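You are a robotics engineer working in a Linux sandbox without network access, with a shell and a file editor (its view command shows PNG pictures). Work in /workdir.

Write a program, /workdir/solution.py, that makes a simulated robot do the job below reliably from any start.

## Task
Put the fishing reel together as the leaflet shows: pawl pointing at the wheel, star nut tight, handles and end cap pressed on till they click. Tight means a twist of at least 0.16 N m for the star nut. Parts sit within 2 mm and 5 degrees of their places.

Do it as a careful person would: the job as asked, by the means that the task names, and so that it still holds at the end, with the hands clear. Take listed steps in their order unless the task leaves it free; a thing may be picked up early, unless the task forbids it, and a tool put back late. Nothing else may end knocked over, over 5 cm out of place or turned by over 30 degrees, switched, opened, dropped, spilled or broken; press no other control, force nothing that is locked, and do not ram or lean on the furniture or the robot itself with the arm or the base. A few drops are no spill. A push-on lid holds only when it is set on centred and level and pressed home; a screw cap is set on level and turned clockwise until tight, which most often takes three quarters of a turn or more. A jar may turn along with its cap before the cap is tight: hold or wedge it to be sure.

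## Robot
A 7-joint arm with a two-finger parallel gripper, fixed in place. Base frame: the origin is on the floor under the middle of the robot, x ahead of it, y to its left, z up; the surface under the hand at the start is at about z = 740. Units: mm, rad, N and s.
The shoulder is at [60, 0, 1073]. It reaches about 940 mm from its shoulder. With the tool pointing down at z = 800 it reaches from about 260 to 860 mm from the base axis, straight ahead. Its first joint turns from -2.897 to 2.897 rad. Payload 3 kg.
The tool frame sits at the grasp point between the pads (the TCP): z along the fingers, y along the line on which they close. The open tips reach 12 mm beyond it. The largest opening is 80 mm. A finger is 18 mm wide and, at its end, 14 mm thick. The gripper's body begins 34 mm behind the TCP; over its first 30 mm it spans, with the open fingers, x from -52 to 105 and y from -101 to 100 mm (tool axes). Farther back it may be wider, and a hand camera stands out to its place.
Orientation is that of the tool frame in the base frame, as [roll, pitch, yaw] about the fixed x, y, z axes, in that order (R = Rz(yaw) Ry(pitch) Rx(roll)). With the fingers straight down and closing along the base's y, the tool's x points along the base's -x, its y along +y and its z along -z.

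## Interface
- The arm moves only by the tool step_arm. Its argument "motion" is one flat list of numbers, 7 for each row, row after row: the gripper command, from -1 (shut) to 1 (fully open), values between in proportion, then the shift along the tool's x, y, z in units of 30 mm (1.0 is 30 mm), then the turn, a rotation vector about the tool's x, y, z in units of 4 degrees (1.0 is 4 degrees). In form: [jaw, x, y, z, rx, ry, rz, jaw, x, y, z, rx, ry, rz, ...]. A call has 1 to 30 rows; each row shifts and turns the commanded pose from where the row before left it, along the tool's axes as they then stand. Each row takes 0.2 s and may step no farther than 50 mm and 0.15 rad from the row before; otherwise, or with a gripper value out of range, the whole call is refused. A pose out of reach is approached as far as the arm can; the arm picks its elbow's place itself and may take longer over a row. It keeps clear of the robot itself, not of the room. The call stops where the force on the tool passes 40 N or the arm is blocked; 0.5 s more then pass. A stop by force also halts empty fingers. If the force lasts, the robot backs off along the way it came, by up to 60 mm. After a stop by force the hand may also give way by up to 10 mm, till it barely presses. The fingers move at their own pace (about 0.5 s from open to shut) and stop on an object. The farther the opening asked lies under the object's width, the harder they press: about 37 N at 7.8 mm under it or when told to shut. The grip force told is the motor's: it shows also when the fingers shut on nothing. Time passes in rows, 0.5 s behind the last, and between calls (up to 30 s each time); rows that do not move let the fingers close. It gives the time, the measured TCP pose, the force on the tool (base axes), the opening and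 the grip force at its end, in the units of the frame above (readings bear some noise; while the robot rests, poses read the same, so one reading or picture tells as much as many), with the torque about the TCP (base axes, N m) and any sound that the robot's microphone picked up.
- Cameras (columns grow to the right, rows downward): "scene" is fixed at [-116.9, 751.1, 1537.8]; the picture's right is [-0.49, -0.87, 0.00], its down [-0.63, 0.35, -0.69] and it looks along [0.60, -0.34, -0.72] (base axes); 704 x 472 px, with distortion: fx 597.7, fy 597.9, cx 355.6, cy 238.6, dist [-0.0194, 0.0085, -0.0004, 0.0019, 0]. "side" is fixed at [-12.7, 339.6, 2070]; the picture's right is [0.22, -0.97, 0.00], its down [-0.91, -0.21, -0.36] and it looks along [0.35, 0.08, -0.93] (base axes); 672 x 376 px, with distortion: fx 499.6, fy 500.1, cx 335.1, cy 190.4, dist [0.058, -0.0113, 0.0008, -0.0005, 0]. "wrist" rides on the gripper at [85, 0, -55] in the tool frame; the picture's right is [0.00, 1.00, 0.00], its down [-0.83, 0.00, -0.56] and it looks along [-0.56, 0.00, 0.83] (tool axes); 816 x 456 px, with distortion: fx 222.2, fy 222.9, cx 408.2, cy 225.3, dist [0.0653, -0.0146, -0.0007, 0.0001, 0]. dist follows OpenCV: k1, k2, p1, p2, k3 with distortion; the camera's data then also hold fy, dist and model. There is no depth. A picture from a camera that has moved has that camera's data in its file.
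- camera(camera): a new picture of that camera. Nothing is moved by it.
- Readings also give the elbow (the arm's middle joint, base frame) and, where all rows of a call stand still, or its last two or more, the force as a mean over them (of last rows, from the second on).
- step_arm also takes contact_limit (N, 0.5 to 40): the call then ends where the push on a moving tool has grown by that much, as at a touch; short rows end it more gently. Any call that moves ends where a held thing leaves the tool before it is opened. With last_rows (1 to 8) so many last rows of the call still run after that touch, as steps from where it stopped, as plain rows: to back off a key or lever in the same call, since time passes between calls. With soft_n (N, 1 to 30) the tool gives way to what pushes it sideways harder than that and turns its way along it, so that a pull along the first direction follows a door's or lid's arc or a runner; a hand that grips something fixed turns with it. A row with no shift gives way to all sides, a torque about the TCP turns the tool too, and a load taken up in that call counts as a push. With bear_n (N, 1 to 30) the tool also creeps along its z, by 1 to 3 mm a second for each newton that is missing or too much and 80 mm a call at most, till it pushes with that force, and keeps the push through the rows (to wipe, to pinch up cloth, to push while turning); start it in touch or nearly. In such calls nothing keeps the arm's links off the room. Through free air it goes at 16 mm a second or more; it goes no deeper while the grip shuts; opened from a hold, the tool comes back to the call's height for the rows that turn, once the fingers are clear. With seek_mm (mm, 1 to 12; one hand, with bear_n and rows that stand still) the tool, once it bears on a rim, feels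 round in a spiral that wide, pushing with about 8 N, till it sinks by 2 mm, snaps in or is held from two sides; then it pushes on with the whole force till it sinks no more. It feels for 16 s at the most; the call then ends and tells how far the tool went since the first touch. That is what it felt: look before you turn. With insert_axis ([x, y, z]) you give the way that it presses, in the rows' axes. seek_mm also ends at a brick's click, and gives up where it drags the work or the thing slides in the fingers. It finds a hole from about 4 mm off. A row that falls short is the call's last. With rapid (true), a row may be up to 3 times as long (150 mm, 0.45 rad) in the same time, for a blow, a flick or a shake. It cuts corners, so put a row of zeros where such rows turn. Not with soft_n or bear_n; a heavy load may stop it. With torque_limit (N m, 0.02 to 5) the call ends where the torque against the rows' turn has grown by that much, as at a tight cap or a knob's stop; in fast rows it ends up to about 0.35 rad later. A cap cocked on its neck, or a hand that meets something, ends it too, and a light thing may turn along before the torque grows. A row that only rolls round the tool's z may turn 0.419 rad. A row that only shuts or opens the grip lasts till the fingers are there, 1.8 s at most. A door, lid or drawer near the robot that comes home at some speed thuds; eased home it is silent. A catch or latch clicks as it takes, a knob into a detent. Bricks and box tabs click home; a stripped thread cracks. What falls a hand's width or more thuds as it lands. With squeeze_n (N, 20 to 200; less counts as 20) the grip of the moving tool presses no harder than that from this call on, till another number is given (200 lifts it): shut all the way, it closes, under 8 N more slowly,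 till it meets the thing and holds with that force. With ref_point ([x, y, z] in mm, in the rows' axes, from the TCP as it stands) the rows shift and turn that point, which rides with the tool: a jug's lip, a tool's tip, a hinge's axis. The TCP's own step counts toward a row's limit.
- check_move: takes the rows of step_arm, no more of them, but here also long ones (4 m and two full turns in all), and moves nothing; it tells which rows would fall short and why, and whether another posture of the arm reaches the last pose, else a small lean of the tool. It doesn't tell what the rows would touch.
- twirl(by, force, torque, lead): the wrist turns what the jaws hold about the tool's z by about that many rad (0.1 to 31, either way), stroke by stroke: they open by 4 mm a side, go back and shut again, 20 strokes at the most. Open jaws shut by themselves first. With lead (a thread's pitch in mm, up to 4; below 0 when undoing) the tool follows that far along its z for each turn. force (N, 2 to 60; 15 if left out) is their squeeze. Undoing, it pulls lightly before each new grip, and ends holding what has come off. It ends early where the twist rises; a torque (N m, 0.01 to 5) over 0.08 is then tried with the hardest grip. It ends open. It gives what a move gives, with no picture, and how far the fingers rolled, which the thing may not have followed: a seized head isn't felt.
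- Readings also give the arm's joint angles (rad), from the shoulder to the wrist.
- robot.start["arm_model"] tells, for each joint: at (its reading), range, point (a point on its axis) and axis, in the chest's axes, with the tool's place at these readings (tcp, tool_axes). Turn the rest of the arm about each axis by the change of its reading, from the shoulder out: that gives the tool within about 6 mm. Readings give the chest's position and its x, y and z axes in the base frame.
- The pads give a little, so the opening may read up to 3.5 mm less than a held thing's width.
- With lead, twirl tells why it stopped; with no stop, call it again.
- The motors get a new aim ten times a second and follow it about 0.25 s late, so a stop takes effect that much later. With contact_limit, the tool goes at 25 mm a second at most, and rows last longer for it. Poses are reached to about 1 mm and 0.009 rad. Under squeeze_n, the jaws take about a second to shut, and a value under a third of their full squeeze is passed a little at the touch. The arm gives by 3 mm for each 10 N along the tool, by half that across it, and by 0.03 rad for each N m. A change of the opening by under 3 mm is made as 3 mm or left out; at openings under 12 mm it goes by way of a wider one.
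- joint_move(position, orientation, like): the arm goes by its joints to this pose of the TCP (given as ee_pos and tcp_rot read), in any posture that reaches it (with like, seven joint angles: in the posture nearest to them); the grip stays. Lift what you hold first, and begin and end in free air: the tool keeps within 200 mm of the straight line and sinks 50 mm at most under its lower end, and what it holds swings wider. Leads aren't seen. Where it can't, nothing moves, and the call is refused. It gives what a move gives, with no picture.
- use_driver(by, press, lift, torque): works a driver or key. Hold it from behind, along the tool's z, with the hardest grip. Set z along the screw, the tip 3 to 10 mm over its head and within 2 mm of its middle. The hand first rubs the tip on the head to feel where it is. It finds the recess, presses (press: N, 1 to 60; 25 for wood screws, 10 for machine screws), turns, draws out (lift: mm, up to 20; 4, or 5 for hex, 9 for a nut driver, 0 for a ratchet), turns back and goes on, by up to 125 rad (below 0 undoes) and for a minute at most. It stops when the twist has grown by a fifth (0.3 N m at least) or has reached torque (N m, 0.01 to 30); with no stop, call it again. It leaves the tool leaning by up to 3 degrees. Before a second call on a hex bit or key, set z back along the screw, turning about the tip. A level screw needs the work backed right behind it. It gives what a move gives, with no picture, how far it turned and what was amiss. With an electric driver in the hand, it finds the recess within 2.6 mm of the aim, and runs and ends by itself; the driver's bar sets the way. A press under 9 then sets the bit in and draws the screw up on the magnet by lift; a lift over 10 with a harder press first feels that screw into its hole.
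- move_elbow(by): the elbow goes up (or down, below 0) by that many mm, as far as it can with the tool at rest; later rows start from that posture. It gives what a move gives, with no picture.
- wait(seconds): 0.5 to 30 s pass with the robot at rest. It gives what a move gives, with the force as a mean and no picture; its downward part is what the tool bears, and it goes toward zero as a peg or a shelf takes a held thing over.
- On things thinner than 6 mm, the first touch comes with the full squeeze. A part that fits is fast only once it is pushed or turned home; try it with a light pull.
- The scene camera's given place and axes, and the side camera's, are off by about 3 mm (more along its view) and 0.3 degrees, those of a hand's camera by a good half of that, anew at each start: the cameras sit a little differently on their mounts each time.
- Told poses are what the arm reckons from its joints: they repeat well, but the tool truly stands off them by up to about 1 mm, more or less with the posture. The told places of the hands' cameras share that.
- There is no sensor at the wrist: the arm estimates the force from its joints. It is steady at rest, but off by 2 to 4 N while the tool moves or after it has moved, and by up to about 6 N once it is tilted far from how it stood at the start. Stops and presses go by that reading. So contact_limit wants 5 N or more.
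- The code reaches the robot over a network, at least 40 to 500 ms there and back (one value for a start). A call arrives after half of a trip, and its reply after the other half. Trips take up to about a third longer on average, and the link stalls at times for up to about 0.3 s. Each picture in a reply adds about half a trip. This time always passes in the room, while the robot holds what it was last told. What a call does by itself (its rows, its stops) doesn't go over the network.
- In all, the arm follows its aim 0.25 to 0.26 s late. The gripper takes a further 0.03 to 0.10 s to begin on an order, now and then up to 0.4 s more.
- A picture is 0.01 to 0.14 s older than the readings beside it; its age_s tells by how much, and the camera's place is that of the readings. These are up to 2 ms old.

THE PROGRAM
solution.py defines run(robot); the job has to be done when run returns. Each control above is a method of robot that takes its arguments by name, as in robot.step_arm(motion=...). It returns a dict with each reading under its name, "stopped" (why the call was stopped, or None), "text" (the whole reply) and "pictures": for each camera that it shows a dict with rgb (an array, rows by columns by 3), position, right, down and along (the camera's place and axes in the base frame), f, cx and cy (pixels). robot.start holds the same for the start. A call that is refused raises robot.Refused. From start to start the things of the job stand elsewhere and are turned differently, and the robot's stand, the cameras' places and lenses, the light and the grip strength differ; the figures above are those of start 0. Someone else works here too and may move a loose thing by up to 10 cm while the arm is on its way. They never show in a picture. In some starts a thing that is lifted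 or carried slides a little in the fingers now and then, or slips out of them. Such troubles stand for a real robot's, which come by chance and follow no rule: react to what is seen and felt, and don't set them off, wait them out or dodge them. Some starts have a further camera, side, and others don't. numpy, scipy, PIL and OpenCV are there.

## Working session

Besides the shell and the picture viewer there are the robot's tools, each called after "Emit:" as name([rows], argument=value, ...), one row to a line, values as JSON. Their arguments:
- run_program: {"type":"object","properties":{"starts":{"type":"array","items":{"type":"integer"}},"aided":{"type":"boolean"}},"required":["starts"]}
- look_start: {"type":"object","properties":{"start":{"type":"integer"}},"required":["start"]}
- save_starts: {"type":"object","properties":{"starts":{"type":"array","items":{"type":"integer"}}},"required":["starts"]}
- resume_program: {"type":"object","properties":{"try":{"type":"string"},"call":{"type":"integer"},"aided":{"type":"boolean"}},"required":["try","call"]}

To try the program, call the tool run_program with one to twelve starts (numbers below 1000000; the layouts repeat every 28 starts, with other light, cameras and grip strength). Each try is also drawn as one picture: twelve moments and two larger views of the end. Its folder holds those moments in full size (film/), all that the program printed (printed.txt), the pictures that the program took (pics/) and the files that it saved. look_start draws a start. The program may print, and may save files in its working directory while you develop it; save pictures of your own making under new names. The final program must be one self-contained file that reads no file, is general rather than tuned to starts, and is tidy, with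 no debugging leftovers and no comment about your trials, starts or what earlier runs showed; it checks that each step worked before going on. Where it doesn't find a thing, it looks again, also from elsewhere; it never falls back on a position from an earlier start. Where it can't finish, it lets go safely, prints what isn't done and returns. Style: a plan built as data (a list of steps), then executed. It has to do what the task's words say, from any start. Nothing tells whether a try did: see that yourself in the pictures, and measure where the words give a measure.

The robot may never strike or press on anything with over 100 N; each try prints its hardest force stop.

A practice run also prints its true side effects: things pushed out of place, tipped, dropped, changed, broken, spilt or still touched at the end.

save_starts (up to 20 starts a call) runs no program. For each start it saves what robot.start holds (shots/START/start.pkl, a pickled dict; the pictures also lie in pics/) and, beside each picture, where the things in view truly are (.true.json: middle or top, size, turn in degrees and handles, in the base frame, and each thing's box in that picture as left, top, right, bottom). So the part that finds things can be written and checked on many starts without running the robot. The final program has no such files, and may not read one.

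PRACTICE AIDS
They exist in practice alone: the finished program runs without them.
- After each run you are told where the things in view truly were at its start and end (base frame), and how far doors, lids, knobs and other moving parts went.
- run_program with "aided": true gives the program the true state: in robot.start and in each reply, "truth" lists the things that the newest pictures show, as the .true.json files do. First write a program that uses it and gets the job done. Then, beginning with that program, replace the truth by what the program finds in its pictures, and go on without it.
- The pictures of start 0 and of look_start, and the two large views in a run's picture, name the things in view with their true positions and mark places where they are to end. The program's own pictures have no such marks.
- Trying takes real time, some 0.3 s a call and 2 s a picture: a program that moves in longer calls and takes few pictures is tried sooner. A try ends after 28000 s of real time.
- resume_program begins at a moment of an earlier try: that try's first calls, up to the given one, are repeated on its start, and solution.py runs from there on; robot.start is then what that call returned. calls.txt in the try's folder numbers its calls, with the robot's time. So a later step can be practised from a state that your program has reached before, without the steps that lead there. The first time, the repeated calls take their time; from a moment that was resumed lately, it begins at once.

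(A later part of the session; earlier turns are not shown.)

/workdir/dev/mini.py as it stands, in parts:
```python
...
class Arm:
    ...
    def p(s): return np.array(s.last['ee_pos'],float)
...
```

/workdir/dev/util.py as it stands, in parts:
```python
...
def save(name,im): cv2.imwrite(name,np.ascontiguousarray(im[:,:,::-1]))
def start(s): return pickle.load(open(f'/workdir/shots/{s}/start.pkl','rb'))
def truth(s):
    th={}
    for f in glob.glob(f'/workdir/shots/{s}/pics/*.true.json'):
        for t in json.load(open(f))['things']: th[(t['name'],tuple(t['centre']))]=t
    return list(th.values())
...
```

```bash
cd /workdir; ls; ls dev runs; cat dev/mini.py; cat dev/e10.py; cat dev/util.py; cat dev/pr.sh; cat dev/sheet.py
```

```text
dev
pics
runs
shots
solution.py
start0
viz
dev:
e1.py
e10.py
e2.py
e3.py
e4.py
e5.py
e6.py
e7.py
e8.py
e9.py
mini.py
pr.sh
sheet.py
survey.py
util.py

runs:
002_start1
004_start27
005_start27
006_start27
007_start27
008_start27
009_start27
010_start27
011_start27
012_start27
013_start27
014_start27
015_start27
import numpy as np, cv2, pickle, time
from scipy.spatial.transform import Rotation as Rot
np.set_printoptions(precision=1,suppress=True)
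def down(yaw,tilt=0.0):
    return Rot.from_euler('z',yaw,degrees=True).as_matrix()@Rot.from_euler('y',-tilt,degrees=True).as_matrix()@np.diag([-1.,1,-1])
T0=time.time()
CAM=np.array([85.,0,-55]); ALONG=np.array([-.5619,0,.8272]); UP=np.array([0,0,1.])
class Arm:
    def __init__(s,robot):
        s.r=robot; s.last=robot.start; s.jaw=1.0 if s.last['grip_force']<5 else -1; s.n=0; s.sync()
    def sync(s): s.cp,s.cR=s.p,s.R
    @property
    def p(s): return np.array(s.last['ee_pos'],float)
    @property
    def R(s): return Rot.from_euler('xyz',s.last['tcp_rot']).as_matrix()
    def log(s,tag=''):
        l=s.last
        known=('stopped','text','clock','ee_pos','tcp_rot','contact_force','wrist_torque','gripper_width','grip_force','joint angles','elbow',"joints allow a turn about the tool's z of",'chest position','chest axes','truth','pictures')
        print(tag,int(time.time()-T0),l['clock'],'p',l['ee_pos'],'F',l['contact_force'],'T',l['wrist_torque'],'w',l['gripper_width'],l['grip_force'],(l['stopped'] or '')[:200].replace('the force on the tool changed by as much as was asked; the commanded pose now lies on the row\'s line, as far along as the tool got','TOUCH'),{k:v for k,v in l.items() if k not in known and not k.startswith('stop')} or '')
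    def rows(s,p,R,step=40,ang=0.12):
        p0,R0=s.cp,s.cR
        rv=Rot.from_matrix(R0.T@R).as_rotvec()
        n=max(1,int(np.ceil(max(np.linalg.norm(p-p0)/step,np.linalg.norm(rv)/ang))))
        out=[];Rk=R0
        for k in range(n):
            out.append([s.jaw,*(Rk.T@(p-p0)/n/30),*(np.degrees(rv/n)/4)])
            Rk=Rk@Rot.from_rotvec(rv/n).as_matrix()
        s.cp,s.cR=p,R
        return out
    def send(s,rows,**kw):
        for i in range(0,len(rows),30):
            s.last=s.r.step_arm(motion=[float(v) for r in rows[i:i+30] for v in r],**kw)
            if s.last['stopped'] or 'out of reach' in s.last['text']:
                s.sync(); s.log('  stop'); break
        return s.last
    def go(s,p,R=None,step=40,ang=0.12,**kw):
        R=s.cR if R is None else R
        return s.send(s.rows(np.array(p,float),R,step,ang),**kw)
    def fine(s,p,R=None,tol=0.35):
        p=np.array(p,float); s.go(p,R)
        for i in range(6):
            e=p-s.p
            if np.linalg.norm(e[:2])<tol and abs(e[2])<0.6: break
            s.go(s.cp+0.7*e)
        print('  fine',i,p-s.p,s.cp-p)
    def grip(s,w,n=4,**kw):
        s.jaw=w/40-1
        return s.send([[s.jaw,0,0,0,0,0,0]]*n,**kw)
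    def look(s,target,dist,R):
        s.go(np.array(target)-R@ALONG*dist-R@CAM,R)
        return s.pic()
    def pic(s,c='wrist'):
        r=s.r.camera(camera=c); s.truth=r.get('truth'); return r['pictures'][c]
    def show(s,name):
        for t in (s.truth['things'] if isinstance(s.truth,dict) else s.truth):
            if name in t['name']: print('   TRUTH',t['name'],t['centre'],t['yaw'],t['tilt'],t['foot_top_z'])
S=np.array([700.,-30,880])
def extra(a): return [l for l in a.last['text'].split('\n') if l.split(':')[0] not in ('clock','ee_pos','tcp_rot','contact_force','wrist_torque','gripper_width','grip_force','joint angles','elbow','chest position','chest axes','mean force',"joints allow a turn about the tool's z of")]
def ramp(a,name):
    for i in range(16):
        a.go(a.cp-UP*1.2); print(a.last['ee_pos'][2],a.last['contact_force'],[(t['centre'][2],t['foot_top_z']) for t in a.last['truth'] if name in t['name'] and t['centre'][2]>800],extra(a))
        if a.last['contact_force'][2]>33 or a.last['stopped']: break
def run(robot):
    a=Arm(robot); a.jaw=-1
    a.go(a.cp+UP*6); a.go(a.cp-UP*3,step=2)
    ramp(a,'handle')
    a.go([*a.cp[:2],900]); a.pic(); a.show('handle'); a.go([*a.cp[:2],950]); a.grip(34); a.go([574,-88,950],down(0)); a.sync(); a.fine([574,-88,790],down(0)); a.pic()
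    a.go([574,-88,757],step=8); a.grip(0); a.log('held'); a.pic(); a.go([574,-88,930]); a.go([700,-30,930]); a.fine(S+UP*(17+4)); a.pic(); a.show('cap')
    a.go([*a.cp[:2],875],step=2,contact_limit=6); a.log('on'); print(extra(a)); a.pic(); a.show('cap')
    a.grip(30); a.go([*a.cp[:2],915]); a.pic(); a.show('cap'); a.grip(0); a.go([*a.cp[:2],890],step=2,contact_limit=5); a.log('touch'); print(extra(a))
    ramp(a,'cap')
    a.go([*a.cp[:2],925]); a.grip(60); a.pic(); a.show('cap')
    a.go([690,-84,900],down(20)); a.pic()
import json,glob,pickle,numpy as np,cv2
def loadpic(path):
    p=json.load(open(path[:-4]+'.json'))
    for k in ('position','right','down','along','dist'): p[k]=np.array(p[k],float)
    p['rgb']=cv2.imread(path)[:,:,::-1].copy()
    return p
def camR(p): return np.array([p['right'],p['down'],p['along']])
def project(p,X):
    X=np.asarray(X,float); c=(X-p['position'])@camR(p).T
    x,y=c[...,0]/c[...,2],c[...,1]/c[...,2]
    k1,k2,p1,p2,k3=p['dist']; r2=x*x+y*y; s=1+r2*(k1+r2*(k2+r2*k3))
    return np.stack([p['f']*(x*s+2*p1*x*y+p2*(r2+2*x*x))+p['cx'],p['fy']*(y*s+p1*(r2+2*y*y)+2*p2*x*y)+p['cy']],-1)
def ray(p,uv):
    uv=np.asarray(uv,float); xd=(uv[...,0]-p['cx'])/p['f']; yd=(uv[...,1]-p['cy'])/p['fy']
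    k1,k2,p1,p2,k3=p['dist']; x,y=xd,yd
    for _ in range(20):
        r2=x*x+y*y; s=1+r2*(k1+r2*(k2+r2*k3))
        x,y=(xd-2*p1*x*y-p2*(r2+2*x*x))/s,(yd-p1*(r2+2*y*y)-2*p2*x*y)/s
    return np.stack([x,y,np.ones_like(x)],-1)@camR(p)
def onplane(p,uv,z):
    d=ray(p,uv); return p['position']+d*((z-p['position'][2])/d[...,2])[...,None]
def ortho(p,c,half,res,z,ex=(0,-1,0),ey=(-1,0,0)):
    n=int(2*half/res); g=(np.arange(n)-n/2+.5)*res
    X=np.array([c[0],c[1],z])+g[None,:,None]*np.array(ex)+g[:,None,None]*np.array(ey)
    uv=project(p,X).astype(np.float32)
    return cv2.remap(p['rgb'],uv[...,0],uv[...,1],cv2.INTER_CUBIC)
def save(name,im): cv2.imwrite(name,np.ascontiguousarray(im[:,:,::-1]))
def start(s): return pickle.load(open(f'/workdir/shots/{s}/start.pkl','rb'))
def truth(s):
    th={}
    for f in glob.glob(f'/workdir/shots/{s}/pics/*.true.json'):
        for t in json.load(open(f))['things']: th[(t['name'],tuple(t['centre']))]=t
    return list(th.values())
def tri(obs):
    A=np.zeros((3,3));b=np.zeros(3)
    for p,uv in obs:
        d=ray(p,uv); d=d/np.linalg.norm(d); M=np.eye(3)-np.outer(d,d); A+=M; b+=M@p['position']
    return np.linalg.solve(A,b)
#!/bin/bash
d=$(ls -d /workdir/runs/* | tail -1); echo $d; grep -v -e '  stop' -e '740.0, 240' -e '  fine' $d/printed.txt | sed -e "s/{'mean force.*//" | cut -c1-${1:-140}; ls $d/pics | grep png | sed 's/_wrist.png//' | tr '\n' ' '
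import sys; sys.path.insert(0,'/workdir/dev')
from util import *
run=glob.glob(f'/workdir/runs/{sys.argv[1]}_*')[0]
crop=eval(sys.argv[2]); ns=sys.argv[3:]
x0,y0,x1,y1,k,cols=crop
ims=[]
for n in ns:
    f=glob.glob(f'{run}/pics/{int(n):03d}_*.png')[0]
    im=cv2.imread(f)
    if 'wrist' in f: im=im[::-1,::-1]
    im=cv2.resize(im[y0:y1,x0:x1],None,fx=k,fy=k,interpolation=cv2.INTER_CUBIC); cv2.putText(im,n,(3,20),0,0.7,(0,0,255),2); ims.append(im)
while len(ims)%cols: ims.append(ims[0]*0)
cv2.imwrite('/workdir/viz/a.png',np.vstack([np.hstack(ims[i:i+cols]) for i in range(0,len(ims),cols)]))
```

Emit:
resume_program(try="015_start27", call=371, aided=true)

```text
start 27: the program ran to its end; ended at 664 s after 65 calls; force stops 0; side effects: none; picture: runs/016_start27/film.png
truly, at the start (base frame, mm): toothed click wheel middle [645.0, 200.0, 745.0], turned 18.0 degrees; ball bearing middle [740.0, 240.0, 759.0], turned -90.0 degrees; wooden spool middle [747.0, -220.0, 763.0], turned 58.0 degrees; ball bearing middle [740.0, 140.0, 759.0], turned -90.0 degrees; leather drag washer middle [740.0, 190.0, 757.0], turned -90.0 degrees; black drag collar middle [437.0, 178.0, 744.0], turned 38.0 degrees; red pawl middle [506.0, 68.0, 746.0], turned 111.0 degrees; star nut middle [646.0, 119.0, 746.0], turned 0.0 degrees; brass end cap middle [574.0, -88.0, 749.0], turned -52.0 degrees; cream handle middle [561.0, -232.0, 751.0], turned 12.0 degrees; cream handle middle [493.0, -254.0, 751.0], turned -177.0 degrees
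truly, at the end (base frame, mm): ball bearing middle [700.0, -30.0, 839.0], turned -100.0 degrees; wooden spool middle [700.0, -30.0, 817.0], turned 90.0 degrees; leather drag washer middle [700.0, -30.0, 845.0], turned -107.0 degrees; black drag collar middle [700.0, -30.0, 851.0], turned 68.0 degrees; star nut middle [700.0, -30.0, 862.0], turned 60.0 degrees; brass end cap middle [700.0, -30.0, 880.0], turned -52.0 degrees; cream handle middle [497.0, -169.0, 751.0], turned 62.0 degrees; cream handle middle [493.0, -254.0, 751.0], turned -177.0 degrees; reel leaflet middle [964.0, -13.0, 873.0], turned -90.0 degrees
 []
982.8 [-0.4, 2.3, 3.1] [] []
981.8 [-0.4, 2.5, 3.6] [] []
980.6 [-0.7, 2.3, 3.0] [] []
979.4 [-1.0, 2.5, 3.2] [] []
978.2 [-1.4, 2.4, 3.2] [] []
976.9 [-1.4, 2.3, 3.3] [] []
975.9 [-1.5, 2.2, 3.0] [] []
974.6 [-1.8, 2.3, 2.8] [] []
973.0 [-1.3, 2.3, 2.5] [] []
971.9 [-0.9, 2.0, 2.0] [] []
971.0 [-0.7, 2.2, 1.9] [] []
969.7 [-0.4, 1.8, 2.2] [] []
   TRUTH cream handle [497.0, -169.0, 751.0] 62.0 86 [735.0, 767.0]
   TRUTH cream handle [493.0, -254.0, 751.0] -177.0 88 [739.0, 763.0]
  fine 1 [ 0.1 -0.1 -0.2] [-0.6  0.3  0.2]
held 61 628.7 p [574.9, -88.1, 757.6] F [0.0, 1.8, 1.5] T [-0.13, -0.03, 0.04] w 17.1 30.2  {'mean force': [0.07, 1.69, 1.46]}
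  fine 5 [ 0.1 -0.1 -0.5] [-0.5  0.1 -1.2]
   TRUTH brass end cap [699.0, -30.0, 893.0] -52.0 0 [884.0, 902.0]
  stop 74 640.5 p [700.4, -30.2, 889.8] F [0.6, 1.2, 1.3] T [0.04, -0.05, -0.07] w 17.1 30.2 stopped in row 9: TOUCH 
on 74 640.5 p [700.4, -30.2, 889.8] F [0.6, 1.2, 1.3] T [0.04, -0.05, -0.07] w 17.1 30.2 stopped in row 9: TOUCH 
["stopped in row 9: the force on the tool changed by as much as was asked; the commanded pose now lies on the row's line, as far along as the tool got"]
   TRUTH brass end cap [700.0, -30.0, 881.0] -52.0 0 [872.0, 890.0]
   TRUTH brass end cap [700.0, -30.0, 881.0] -53.0 0 [872.0, 890.0]
  stop 79 647.4 p [699.9, -29.7, 902.6] F [-0.9, 1.5, 2.5] T [-0.14, 0.02, 0.04] w 0.0 23.1 stopped in row 9: TOUCH 
touch 79 647.4 p [699.9, -29.7, 902.6] F [-0.9, 1.5, 2.5] T [-0.14, 0.02, 0.04] w 0.0 23.1 stopped in row 9: TOUCH 
["stopped in row 9: the force on the tool changed by as much as was asked; the commanded pose now lies on the row's line, as far along as the tool got"]
902.5 [-1.0, 1.6, 4.2] [(881.0, [872.0, 890.0])] []
902.5 [-1.4, 1.7, 6.4] [(881.0, [872.0, 890.0])] []
902.5 [-2.2, 1.9, 8.4] [(881.0, [872.0, 890.0])] []
902.4 [-3.5, 2.2, 12.5] [(881.0, [872.0, 890.0])] []
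902.4 [-4.4, 2.3, 14.4] [(881.0, [872.0, 890.0])] []
902.4 [-5.3, 2.6, 16.6] [(881.0, [872.0, 890.0])] []
902.3 [-6.1, 2.8, 18.7] [(881.0, [872.0, 890.0])] []
902.3 [-6.6, 2.9, 20.6] [(881.0, [872.0, 890.0])] []
902.2 [-5.6, 4.0, 22.5] [(881.0, [872.0, 890.0])] []
901.4 [-8.0, 3.0, 25.0] [(880.0, [871.0, 889.0])] ['heard: snap']
901.4 [-8.6, 3.0, 27.1] [(880.0, [871.0, 889.0])] []
901.4 [-9.6, 3.4, 29.3] [(880.0, [871.0, 889.0])] []
901.3 [-10.3, 3.5, 31.3] [(880.0, [871.0, 889.0])] []
901.3 [-12.0, 4.0, 35.5] [(880.0, [871.0, 889.0])] []
   TRUTH brass end cap [700.0, -30.0, 880.0] -52.0 0 [871.0, 889.0]
```

```bash
cd /workdir; tail -30 runs/015_start27/calls.txt | cut -c1-200; tail -22 runs/015_start27/printed.txt | cut -c1-200; cat dev/e9.py
```

```text
397 641.4 s step_arm
398 642.3 s step_arm
399 642.4 s camera
400 645.5 s step_arm
401 645.7 s camera
402 647.4 s step_arm
403 648.2 s step_arm
404 648.4 s camera
405 649.3 s step_arm
406 650.2 s step_arm
407 651.1 s step_arm
408 652.7 s step_arm
409 653.6 s step_arm
410 654.4 s step_arm
411 655.2 s step_arm
412 656.1 s step_arm
413 656.9 s step_arm
414 657.8 s step_arm
415 658.6 s step_arm
416 658.8 s camera
417 665.5 s step_arm
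418 668.7 s step_arm
419 668.9 s camera
420 670.2 s step_arm
421 671.0 s step_arm
422 671.9 s step_arm
423 673.5 s step_arm
424 674.4 s step_arm
425 675.5 s step_arm
426 675.6 s camera
   TRUTH cream handle [648.0, 74.0, 894.0] 78.0 89 [878.0, 911.0]
   TRUTH cream handle [700.0, -84.0, 841.0] -89.0 0 [825.0, 856.0]
   TRUTH cream handle [778.0, 83.0, 755.0] -101.0 0 [740.0, 771.0]
   TRUTH cream handle [700.0, -84.0, 841.0] -89.0 0 [825.0, 856.0]
  stop 441 650.2 p [653.6, 93.2, 949.6] F [0.4, 1.2, 1.4] T [-0.05, 0.11, -0.1] w 35.7 0.1  {'out of reach, approached as far as the arm can': 'row 1 (row 1: joint 7 at its end (1 is at the shoulder);
  stop 441 651.1 p [653.6, 93.1, 949.7] F [0.5, 1.2, 1.2] T [-0.06, 0.12, -0.11] w 35.7 0.2  {'out of reach, approached as far as the arm can': 'row 1 (row 1: joint 7 at its end (1 is at the shoulder)
  stop 443 653.6 p [653.7, 91.6, 948.8] F [-0.3, 1.2, 1.0] T [-0.03, 0.06, -0.07] w 0.0 23.6  {'out of reach, approached as far as the arm can': 'row 1 (row 1: joint 7 at its end (1 is at the shoulder
  stop 443 654.4 p [654.3, 90.8, 948.1] F [-0.1, 1.2, 1.1] T [-0.03, 0.08, -0.05] w 0.0 23.6  {'out of reach, approached as far as the arm can': 'row 1 (row 1: joint 7 at its end (1 is at the shoulder
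  stop 444 655.2 p [654.9, 90.0, 947.2] F [-0.5, 0.9, 1.6] T [0.11, 0.0, -0.1] w 0.0 22.4  {'out of reach, approached as far as the arm can': 'row 1 (row 1: joint 7 at its end (1 is at the shoulder); 
  stop 444 656.1 p [655.5, 88.4, 946.0] F [0.4, 2.3, 1.8] T [-0.09, 0.04, -0.06] w 0.0 23.0  {'out of reach, approached as far as the arm can': 'row 1 (row 1: joint 7 at its end (1 is at the shoulder)
  stop 445 656.9 p [655.7, 86.9, 945.0] F [0.2, 2.7, 1.5] T [-0.11, 0.11, -0.02] w 0.0 23.6  {'out of reach, approached as far as the arm can': 'row 1 (row 1: joint 7 at its end (1 is at the shoulder)
  stop 445 657.8 p [656.3, 85.7, 943.9] F [0.1, 2.3, -0.3] T [-0.1, 0.12, -0.01] w 0.0 23.3  {'out of reach, approached as far as the arm can': 'row 1 (row 1: joint 7 at its end (1 is at the shoulder)
  stop 446 658.6 p [657.2, 85.0, 943.4] F [-0.6, 2.8, -0.1] T [-0.16, 0.03, -0.02] w 0.0 23.2  {'out of reach, approached as far as the arm can': 'row 1 (row 1: joint 7 at its end (1 is at the shoulde
  fine 5 [ 42.8 -61.5 -53.4] [-42.8  61.5  53.4]
press 451 668.7 p [657.0, 84.4, 856.9] F [-0.4, 1.5, 0.4] T [-0.02, -0.02, 0.04] w 0.0 23.0  

   TRUTH cream handle [778.0, 83.0, 755.0] -101.0 0 [740.0, 771.0]
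   TRUTH cream handle [700.0, -84.0, 841.0] -89.0 0 [825.0, 856.0]
  stop 453 671.0 p [656.9, 84.8, 949.3] F [0.1, 0.8, 0.1] T [-0.05, 0.07, -0.15] w 0.0 23.6  {'out of reach, approached as far as the arm can': 'row 1 (row 1: joint 7 at its end (1 is at the shoulder)
  stop 454 671.9 p [656.9, 84.8, 949.3] F [0.2, 0.8, 0.1] T [-0.03, 0.09, -0.17] w 0.0 23.8  {'out of reach, approached as far as the arm can': 'row 1 (row 1: joint 7 at its end (1 is at the shoulder)
  stop 455 674.4 p [656.9, 84.8, 949.3] F [0.2, 0.8, 0.1] T [-0.02, 0.07, -0.16] w 33.9 0.0  {'out of reach, approached as far as the arm can': 'row 1 (row 1: joint 7 at its end (1 is at the shoulder)
  stop 455 675.5 p [645.6, 62.8, 933.8] F [0.1, 1.7, 0.3] T [-0.15, 0.08, -0.09] w 33.9 0.0  {'out of reach, approached as far as the arm can': 'row 1 (row 1: joint 7 at its end (1 is at the shoulder)
S=np.array([700.,-30,880])
def tr(a,name):
    return [t for t in a.truth if name in t['name']]
def run(robot):
    a=Arm(robot)
    a.grip(60); a.go([700,-30,960]); a.go([700,-30,960],down(0)); a.pic()
    a.go([700,-84,900],down(60,-30)); a.pic(); a.go([700,-84,960],down(0))
    # restage one handle
    a.go([561,-232,900],down(12)); a.grip(40); a.fine([561,-232,785]); a.pic(); a.go([561,-232,753.5],step=8); a.grip(0); a.log('held'); a.pic()
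    a.go([561,-232,790]); a.go([520,-100+220,800],down(-90)); a.go([520,120,750],step=4,contact_limit=6); a.log('set'); a.grip(40); a.go([520,120,830]); a.pic(); a.show('handle')
    for k,(yawp,side) in enumerate(((90,-1),(-90,1))):
        h=min(tr(a,'handle'),key=lambda t:abs(t['centre'][1]-120)) if k else dict(centre=[493,-254,751],yaw=-177)
        if k:
            a.go([520,120,960],down(0)); a.go([520,120,860]); a.pic(); h=min(tr(a,'handle'),key=lambda t:abs(t['centre'][1]-120)+abs(t['centre'][0]-520))
        yaw=(h['yaw']+360)%360-180; c=np.array(h['centre'],float); d=np.array([np.cos(np.radians(yaw)),np.sin(np.radians(yaw)),0])
        R=down(yaw,-30); p=c+d*7; p[2]=756.5
        a.go([*p[:2],880],down(yaw)); a.go([*p[:2],830],R); a.grip(40); a.fine(p+UP*25); a.pic(); a.go(p,step=8); a.grip(0); a.log('held'); a.pic()
        off=R.T@(c-d*15.5-a.p); print('off',off)
        a.go([*p[:2],850]); a.pic(); a.go([*p[:2],950],down(yaw)); 
        pin=np.array([700,-30+side*53.5,842]); R=down(yawp,60)
        a.go([pin[0]-60,pin[1]+side*60,950],down(yawp)); a.go([pin[0],pin[1]+side*40,920],R); a.log('lean'); print(a.last['joint angles'])
        a.fine(pin+UP*5-R@off); a.pic(); a.show('handle')
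        a.go(a.cp-UP*24,step=2,contact_limit=7); a.log('on'); a.pic(); a.show('handle')
        a.grip(36); a.go(a.cp+[0,side*30,25]); a.pic(); a.show('handle'); a.go([*a.cp[:2],950]); a.go([pin[0],pin[1],950],down(yawp/1.0)); a.go(a.cp,down(60*np.sign(yawp)))
        a.grip(0); a.fine([pin[0],pin[1],890]); a.pic()
        a.go([*a.cp[:2],858],step=2,contact_limit=30); a.log('press'); print(a.last['text'].split('chest axes')[1][60:]); a.pic(); a.show('handle'); a.go([*a.cp[:2],950]); a.go(a.cp,down(0))
    a.go([574,-88,950],down(-10)); a.grip(34); a.go([574,-88,950],down(-10)); a.go([574,-88,830]); a.pic()
```

View /workdir/runs/016_start27/film.png

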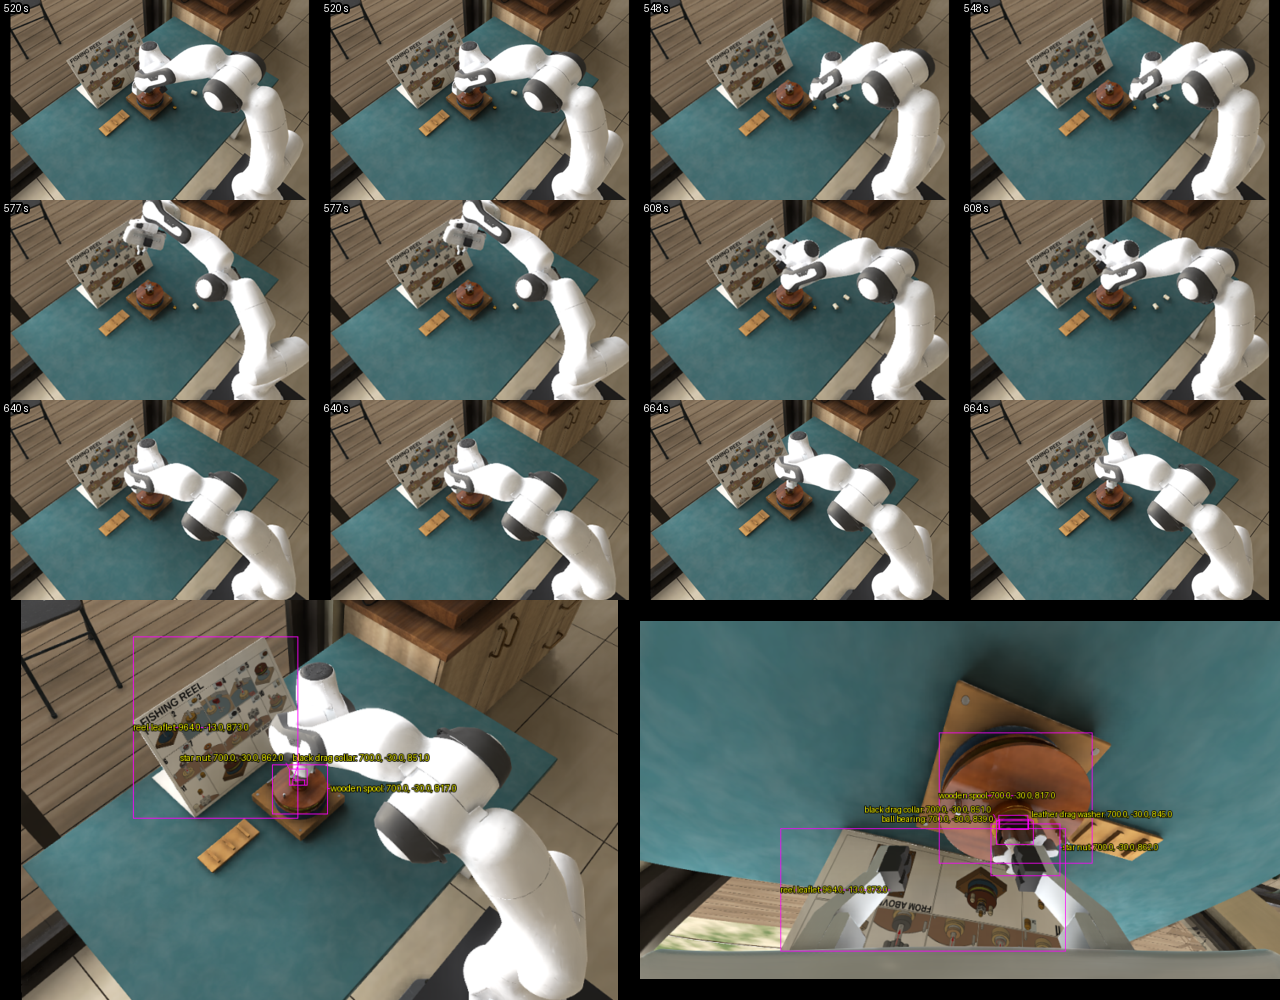

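```bash
cd /workdir; grep -v -e '  stop' -e '  fine' runs/015_start27/printed.txt | cut -c1-160 | head -40; awk '$2>560 && $2<642' runs/015_start27/calls.txt | tr '\n' ';'; head -3 runs/015_start27/calls.txt; head -3 runs/016_start27/calls.txt; head -5 runs/016_start27/printed.txt
```

```text
held 313 539.6 p [557.1, -228.9, 753.0] F [0.5, 0.8, 1.1] T [0.08, 0.02, 0.03] w 21.2 30.4  {'mean force': [0.54, 0.8, 1.12]}
set 323 548.4 p [522.6, 123.6, 752.9] F [0.2, 1.6, 1.8] T [-0.02, 0.15, 0.01] w 21.2 30.0 stopped in row 13: TOUCH 
   TRUTH cream handle [524.0, 119.0, 751.0] -13.0 88 [737.0, 765.0]
   TRUTH cream handle [493.0, -254.0, 751.0] -177.0 88 [739.0, 763.0]
held 335 564.5 p [501.2, -253.6, 756.5] F [0.3, 0.2, -0.2] T [-0.01, 0.16, 0.06] w 21.2 29.8  {'mean force': [0.31, 0.24, -0.31]}
off [17.8  0.  16.6]
lean 346 573.7 p [701.8, -122.8, 919.7] F [-2.9, 2.0, 2.6] T [-0.11, -0.02, -0.05] w 21.2 29.3  
[-0.414, 0.787, -0.037, 1.421, 0.918, 1.587, -2.339]
   TRUTH cream handle [524.0, 119.0, 751.0] -13.0 88 [737.0, 765.0]
   TRUTH cream handle [701.0, -84.0, 863.0] -90.0 2 [846.0, 879.0]
on 367 583.2 p [700.8, -89.9, 848.1] F [-2.7, 0.6, 6.3] T [-0.05, 0.11, 0.08] w 21.2 29.8  
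   TRUTH cream handle [524.0, 119.0, 751.0] -13.0 88 [737.0, 765.0]
   TRUTH cream handle [700.0, -84.0, 840.0] -90.0 2 [824.0, 856.0]
   TRUTH cream handle [524.0, 119.0, 751.0] -13.0 88 [737.0, 765.0]
   TRUTH cream handle [700.0, -83.0, 841.0] -88.0 0 [825.0, 856.0]
press 392 603.5 p [701.2, -84.5, 866.2] F [-0.7, -0.6, 15.7] T [-0.11, 0.21, 0.0] w 0.0 22.1  

   TRUTH cream handle [524.0, 119.0, 751.0] -13.0 88 [737.0, 765.0]
   TRUTH cream handle [701.0, -85.0, 839.0] -88.0 0 [823.0, 854.0]
held 413 627.5 p [517.5, 121.4, 757.9] F [0.0, 1.6, 1.2] T [0.06, -0.01, -0.2] w 30.7 30.0  {'mean force': [-0.01, 1.64, 1.24]}
off [15.9  0.9 17.2]
lean 426 636.3 p [634.7, 83.8, 947.8] F [-0.6, 1.7, 0.6] T [-0.02, -0.08, -0.1] w 30.7 30.2  {'out of reach, approached as far as the arm can': 'row 1 (row 1: j
[-1.035, 1.541, 1.738, 1.955, -1.504, 1.763, -3.644]
   TRUTH cream handle [648.0, 74.0, 918.0] 78.0 89 [902.0, 935.0]
   TRUTH cream handle [700.0, -84.0, 841.0] -89.0 0 [825.0, 856.0]
on 437 645.5 p [647.6, 72.2, 903.7] F [-0.3, 0.5, 1.5] T [0.1, -0.04, -0.04] w 30.7 30.1  
   TRUTH cream handle [648.0, 74.0, 894.0] 78.0 89 [878.0, 911.0]
   TRUTH cream handle [700.0, -84.0, 841.0] -89.0 0 [825.0, 856.0]
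   TRUTH cream handle [778.0, 83.0, 755.0] -101.0 0 [740.0, 771.0]
   TRUTH cream handle [700.0, -84.0, 841.0] -89.0 0 [825.0, 856.0]
press 451 668.7 p [657.0, 84.4, 856.9] F [-0.4, 1.5, 0.4] T [-0.02, -0.02, 0.04] w 0.0 23.0  

   TRUTH cream handle [778.0, 83.0, 755.0] -101.0 0 [740.0, 771.0]
   TRUTH cream handle [700.0, -84.0, 841.0] -89.0 0 [825.0, 856.0]
334 560.3 s step_arm;335 561.2 s step_arm;336 561.3 s camera;337 562.8 s step_arm;338 564.5 s step_arm;339 564.6 s camera;340 566.0 s step_arm;341 566.1 s camera;342 567.8 s step_arm;343 571.1 s step_arm;344 573.7 s step_arm;345 574.9 s step_arm;346 575.7 s step_arm;347 576.6 s step_arm;348 577.4 s step_arm;349 578.2 s step_arm;350 579.1 s step_arm;351 579.9 s step_arm;352 580.1 s camera;353 583.2 s step_arm;354 583.4 s camera;355 585.1 s step_arm;356 586.1 s step_arm;357 586.2 s camera;358 587.4 s step_arm;359 589.8 s step_arm;360 591.4 s step_arm;361 593.1 s step_arm;362 594.1 s step_arm;363 595.0 s step_arm;364 595.8 s step_arm;365 596.7 s step_arm;366 597.5 s step_arm;367 598.4 s step_arm;368 599.2 s step_arm;369 599.3 s camera;370 603.5 s step_arm;371 603.6 s camera;372 604.9 s step_arm;373 607.5 s step_arm;374 609.5 s step_arm;375 610.8 s step_arm;376 610.9 s camera;377 616.6 s step_arm;378 619.1 s step_arm;379 621.5 s step_arm;380 622.5 s step_arm;381 623.4 s step_arm;382 624.2 s step_arm;383 624.4 s camera;384 625.9 s step_arm;385 627.5 s step_arm;386 627.7 s camera;387 629.0 s step_arm;388 629.1 s camera;389 631.0 s step_arm;390 635.4 s step_arm;391 636.3 s step_arm;392 637.1 s step_arm;393 638.1 s step_arm;394 638.9 s step_arm;395 639.7 s step_arm;396 640.6 s step_arm;397 641.4 s step_arm;1 1.4 s step_arm
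2 4.9 s step_arm
3 5.9 s step_arm
1 1.4 s step_arm
2 4.9 s step_arm
3 5.9 s step_arm
987.6 [-0.1, 1.7, 2.1] [] []
986.4 [-0.1, 1.7, 2.4] [] []
985.3 [0.3, 1.8, 2.5] [] []
984.1 [0.1, 2.1, 3.0] [] []
982.8 [-0.4, 2.3, 3.1] [] []
```

```bash
cd /workdir; cat > dev/t1.py <<'E'
import sys; sys.path.insert(0,'dev')
from util import *
ims=[]
for s in (0,3,9,14,20,33):
    st=start(s); p=st['pictures']['wrist']; ims.append(p['rgb'][::-1,::-1])
    print(s,st['ee_pos'],st['tcp_rot'],p['rgb'].shape,round(p['f'],1),list(st['pictures']),[k for k in p])
save('viz/a.png',np.vstack([np.hstack(ims[i:i+2]) for i in (0,2,4)]))
for s in range(28):
    t=truth(s); print(s,[(x['name'].split()[-1][:4],int(x['centre'][0]),int(x['centre'][1])) for x in t if 'spool' in x['name'] or 'leaf' in x['name'] or 'washer' in x['name']], sorted(set(x['foot_top_z'][0] for x in t))[:2], start(s)['pictures']['wrist']['rgb'].shape, round(start(s)['pictures']['wrist']['f']))
E
python3 dev/t1.py
```

```text
0 [446.6, 220.9, 1114.9] [-3.141, 0.0, 3.142] (456, 816, 3) 222.2 ['scene', 'wrist', 'side'] ['position', 'right', 'down', 'along', 'f', 'cx', 'cy', 'fy', 'dist', 'model', 'age_s', 'rgb']
3 [299.0, -382.5, 1122.0] [3.142, 0.002, 3.139] (456, 816, 3) 222.2 ['scene', 'wrist', 'side'] ['position', 'right', 'down', 'along', 'f', 'cx', 'cy', 'fy', 'dist', 'model', 'age_s', 'rgb']
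9 [376.8, -170.2, 1145.8] [3.14, 0.0, -3.14] (456, 816, 3) 222.2 ['scene', 'wrist', 'side'] ['position', 'right', 'down', 'along', 'f', 'cx', 'cy', 'fy', 'dist', 'model', 'age_s', 'rgb']
14 [367.4, -317.0, 1050.6] [-3.142, 0.0, 3.141] (456, 816, 3) 222.2 ['scene', 'wrist', 'side'] ['position', 'right', 'down', 'along', 'f', 'cx', 'cy', 'fy', 'dist', 'model', 'age_s', 'rgb']
20 [432.7, 219.3, 1081.0] [3.142, -0.002, -3.14] (456, 816, 3) 222.2 ['scene', 'wrist', 'side'] ['position', 'right', 'down', 'along', 'f', 'cx', 'cy', 'fy', 'dist', 'model', 'age_s', 'rgb']
33 [519.1, 70.8, 1057.0] [-3.142, -0.001, 3.142] (456, 816, 3) 222.2 ['scene', 'wrist', 'side'] ['position', 'right', 'down', 'along', 'f', 'cx', 'cy', 'fy', 'dist', 'model', 'age_s', 'rgb']
0 [('spoo', 682, 402), ('wash', 393, 733)] [739.0, 740.0] (456, 816, 3) 222
1 [('spoo', 725, -114), ('wash', 706, 441)] [739.0, 740.0] (456, 816, 3) 222
2 [('spoo', 774, 266), ('wash', 459, 664)] [739.0, 740.0] (456, 816, 3) 222
3 [('spoo', 756, -323), ('wash', 746, 195)] [739.0, 740.0] (456, 816, 3) 222
4 [('spoo', 697, 450), ('wash', 397, 734)] [739.0, 740.0] (456, 816, 3) 222
5 [('spoo', 783, -123), ('wash', 790, 340)] [739.0, 740.0] (456, 816, 3) 222
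6 [('spoo', 725, 328), ('wash', 472, 663)] [739.0, 740.0] (456, 816, 3) 222
7 [('spoo', 382, 97), ('wash', 694, 342)] [739.0, 740.0] (456, 816, 3) 222
8 [('spoo', 767, 353), ('wash', 461, 661)] [739.0, 740.0] (456, 816, 3) 222
9 [('spoo', 739, -163), ('wash', 749, 238)] [739.0, 740.0] (456, 816, 3) 222
10 [('spoo', 709, 411), ('wash', 357, 766)] [739.0, 740.0] (456, 816, 3) 222
11 [('spoo', 580, -294), ('wash', 695, 246)] [739.0, 740.0] (456, 816, 3) 222
12 [('spoo', 704, -322), ('wash', 754, 245)] [739.0, 740.0] (456, 816, 3) 222
13 [('spoo', 684, -317), ('wash', 701, 189)] [739.0, 740.0] (456, 816, 3) 222
14 [('spoo', 644, -309), ('wash', 740, 290)] [739.0, 740.0] (456, 816, 3) 222
15 [('spoo', 823, -419), ('wash', 740, 140)] [739.0, 740.0] (456, 816, 3) 222
16 [('spoo', 781, 274), ('wash', 463, 660)] [739.0, 740.0] (456, 816, 3) 222
17 [('spoo', 396, -61), ('wash', 695, 246)] [739.0, 740.0] (456, 816, 3) 222
18 [('spoo', 610, -228), ('wash', 696, 191)] [739.0, 740.0] (456, 816, 3) 222
19 [('spoo', 720, 357), ('wash', 424, 693)] [739.0, 740.0] (456, 816, 3) 222
20 [('spoo', 726, 417), ('wash', 424, 693)] [739.0, 740.0] (456, 816, 3) 222
21 [('spoo', 710, 396), ('wash', 356, 767)] [739.0, 740.0] (456, 816, 3) 222
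22 [('spoo', 771, -357), ('wash', 698, 195)] [739.0, 740.0] (456, 816, 3) 222
23 [('spoo', 698, -315), ('wash', 740, 140)] [739.0, 740.0] (456, 816, 3) 222
24 [('spoo', 299, -682), ('wash', 631, -366)] [739.0, 740.0] (456, 816, 3) 222
25 [('spoo', 698, -227), ('wash', 690, 190)] [739.0, 740.0] (456, 816, 3) 222
26 [('spoo', 816, 270), ('wash', 462, 669)] [739.0, 740.0] (456, 816, 3) 222
27 [('spoo', 747, -220), ('wash', 740, 190)] [739.0, 740.0] (456, 816, 3) 222
```

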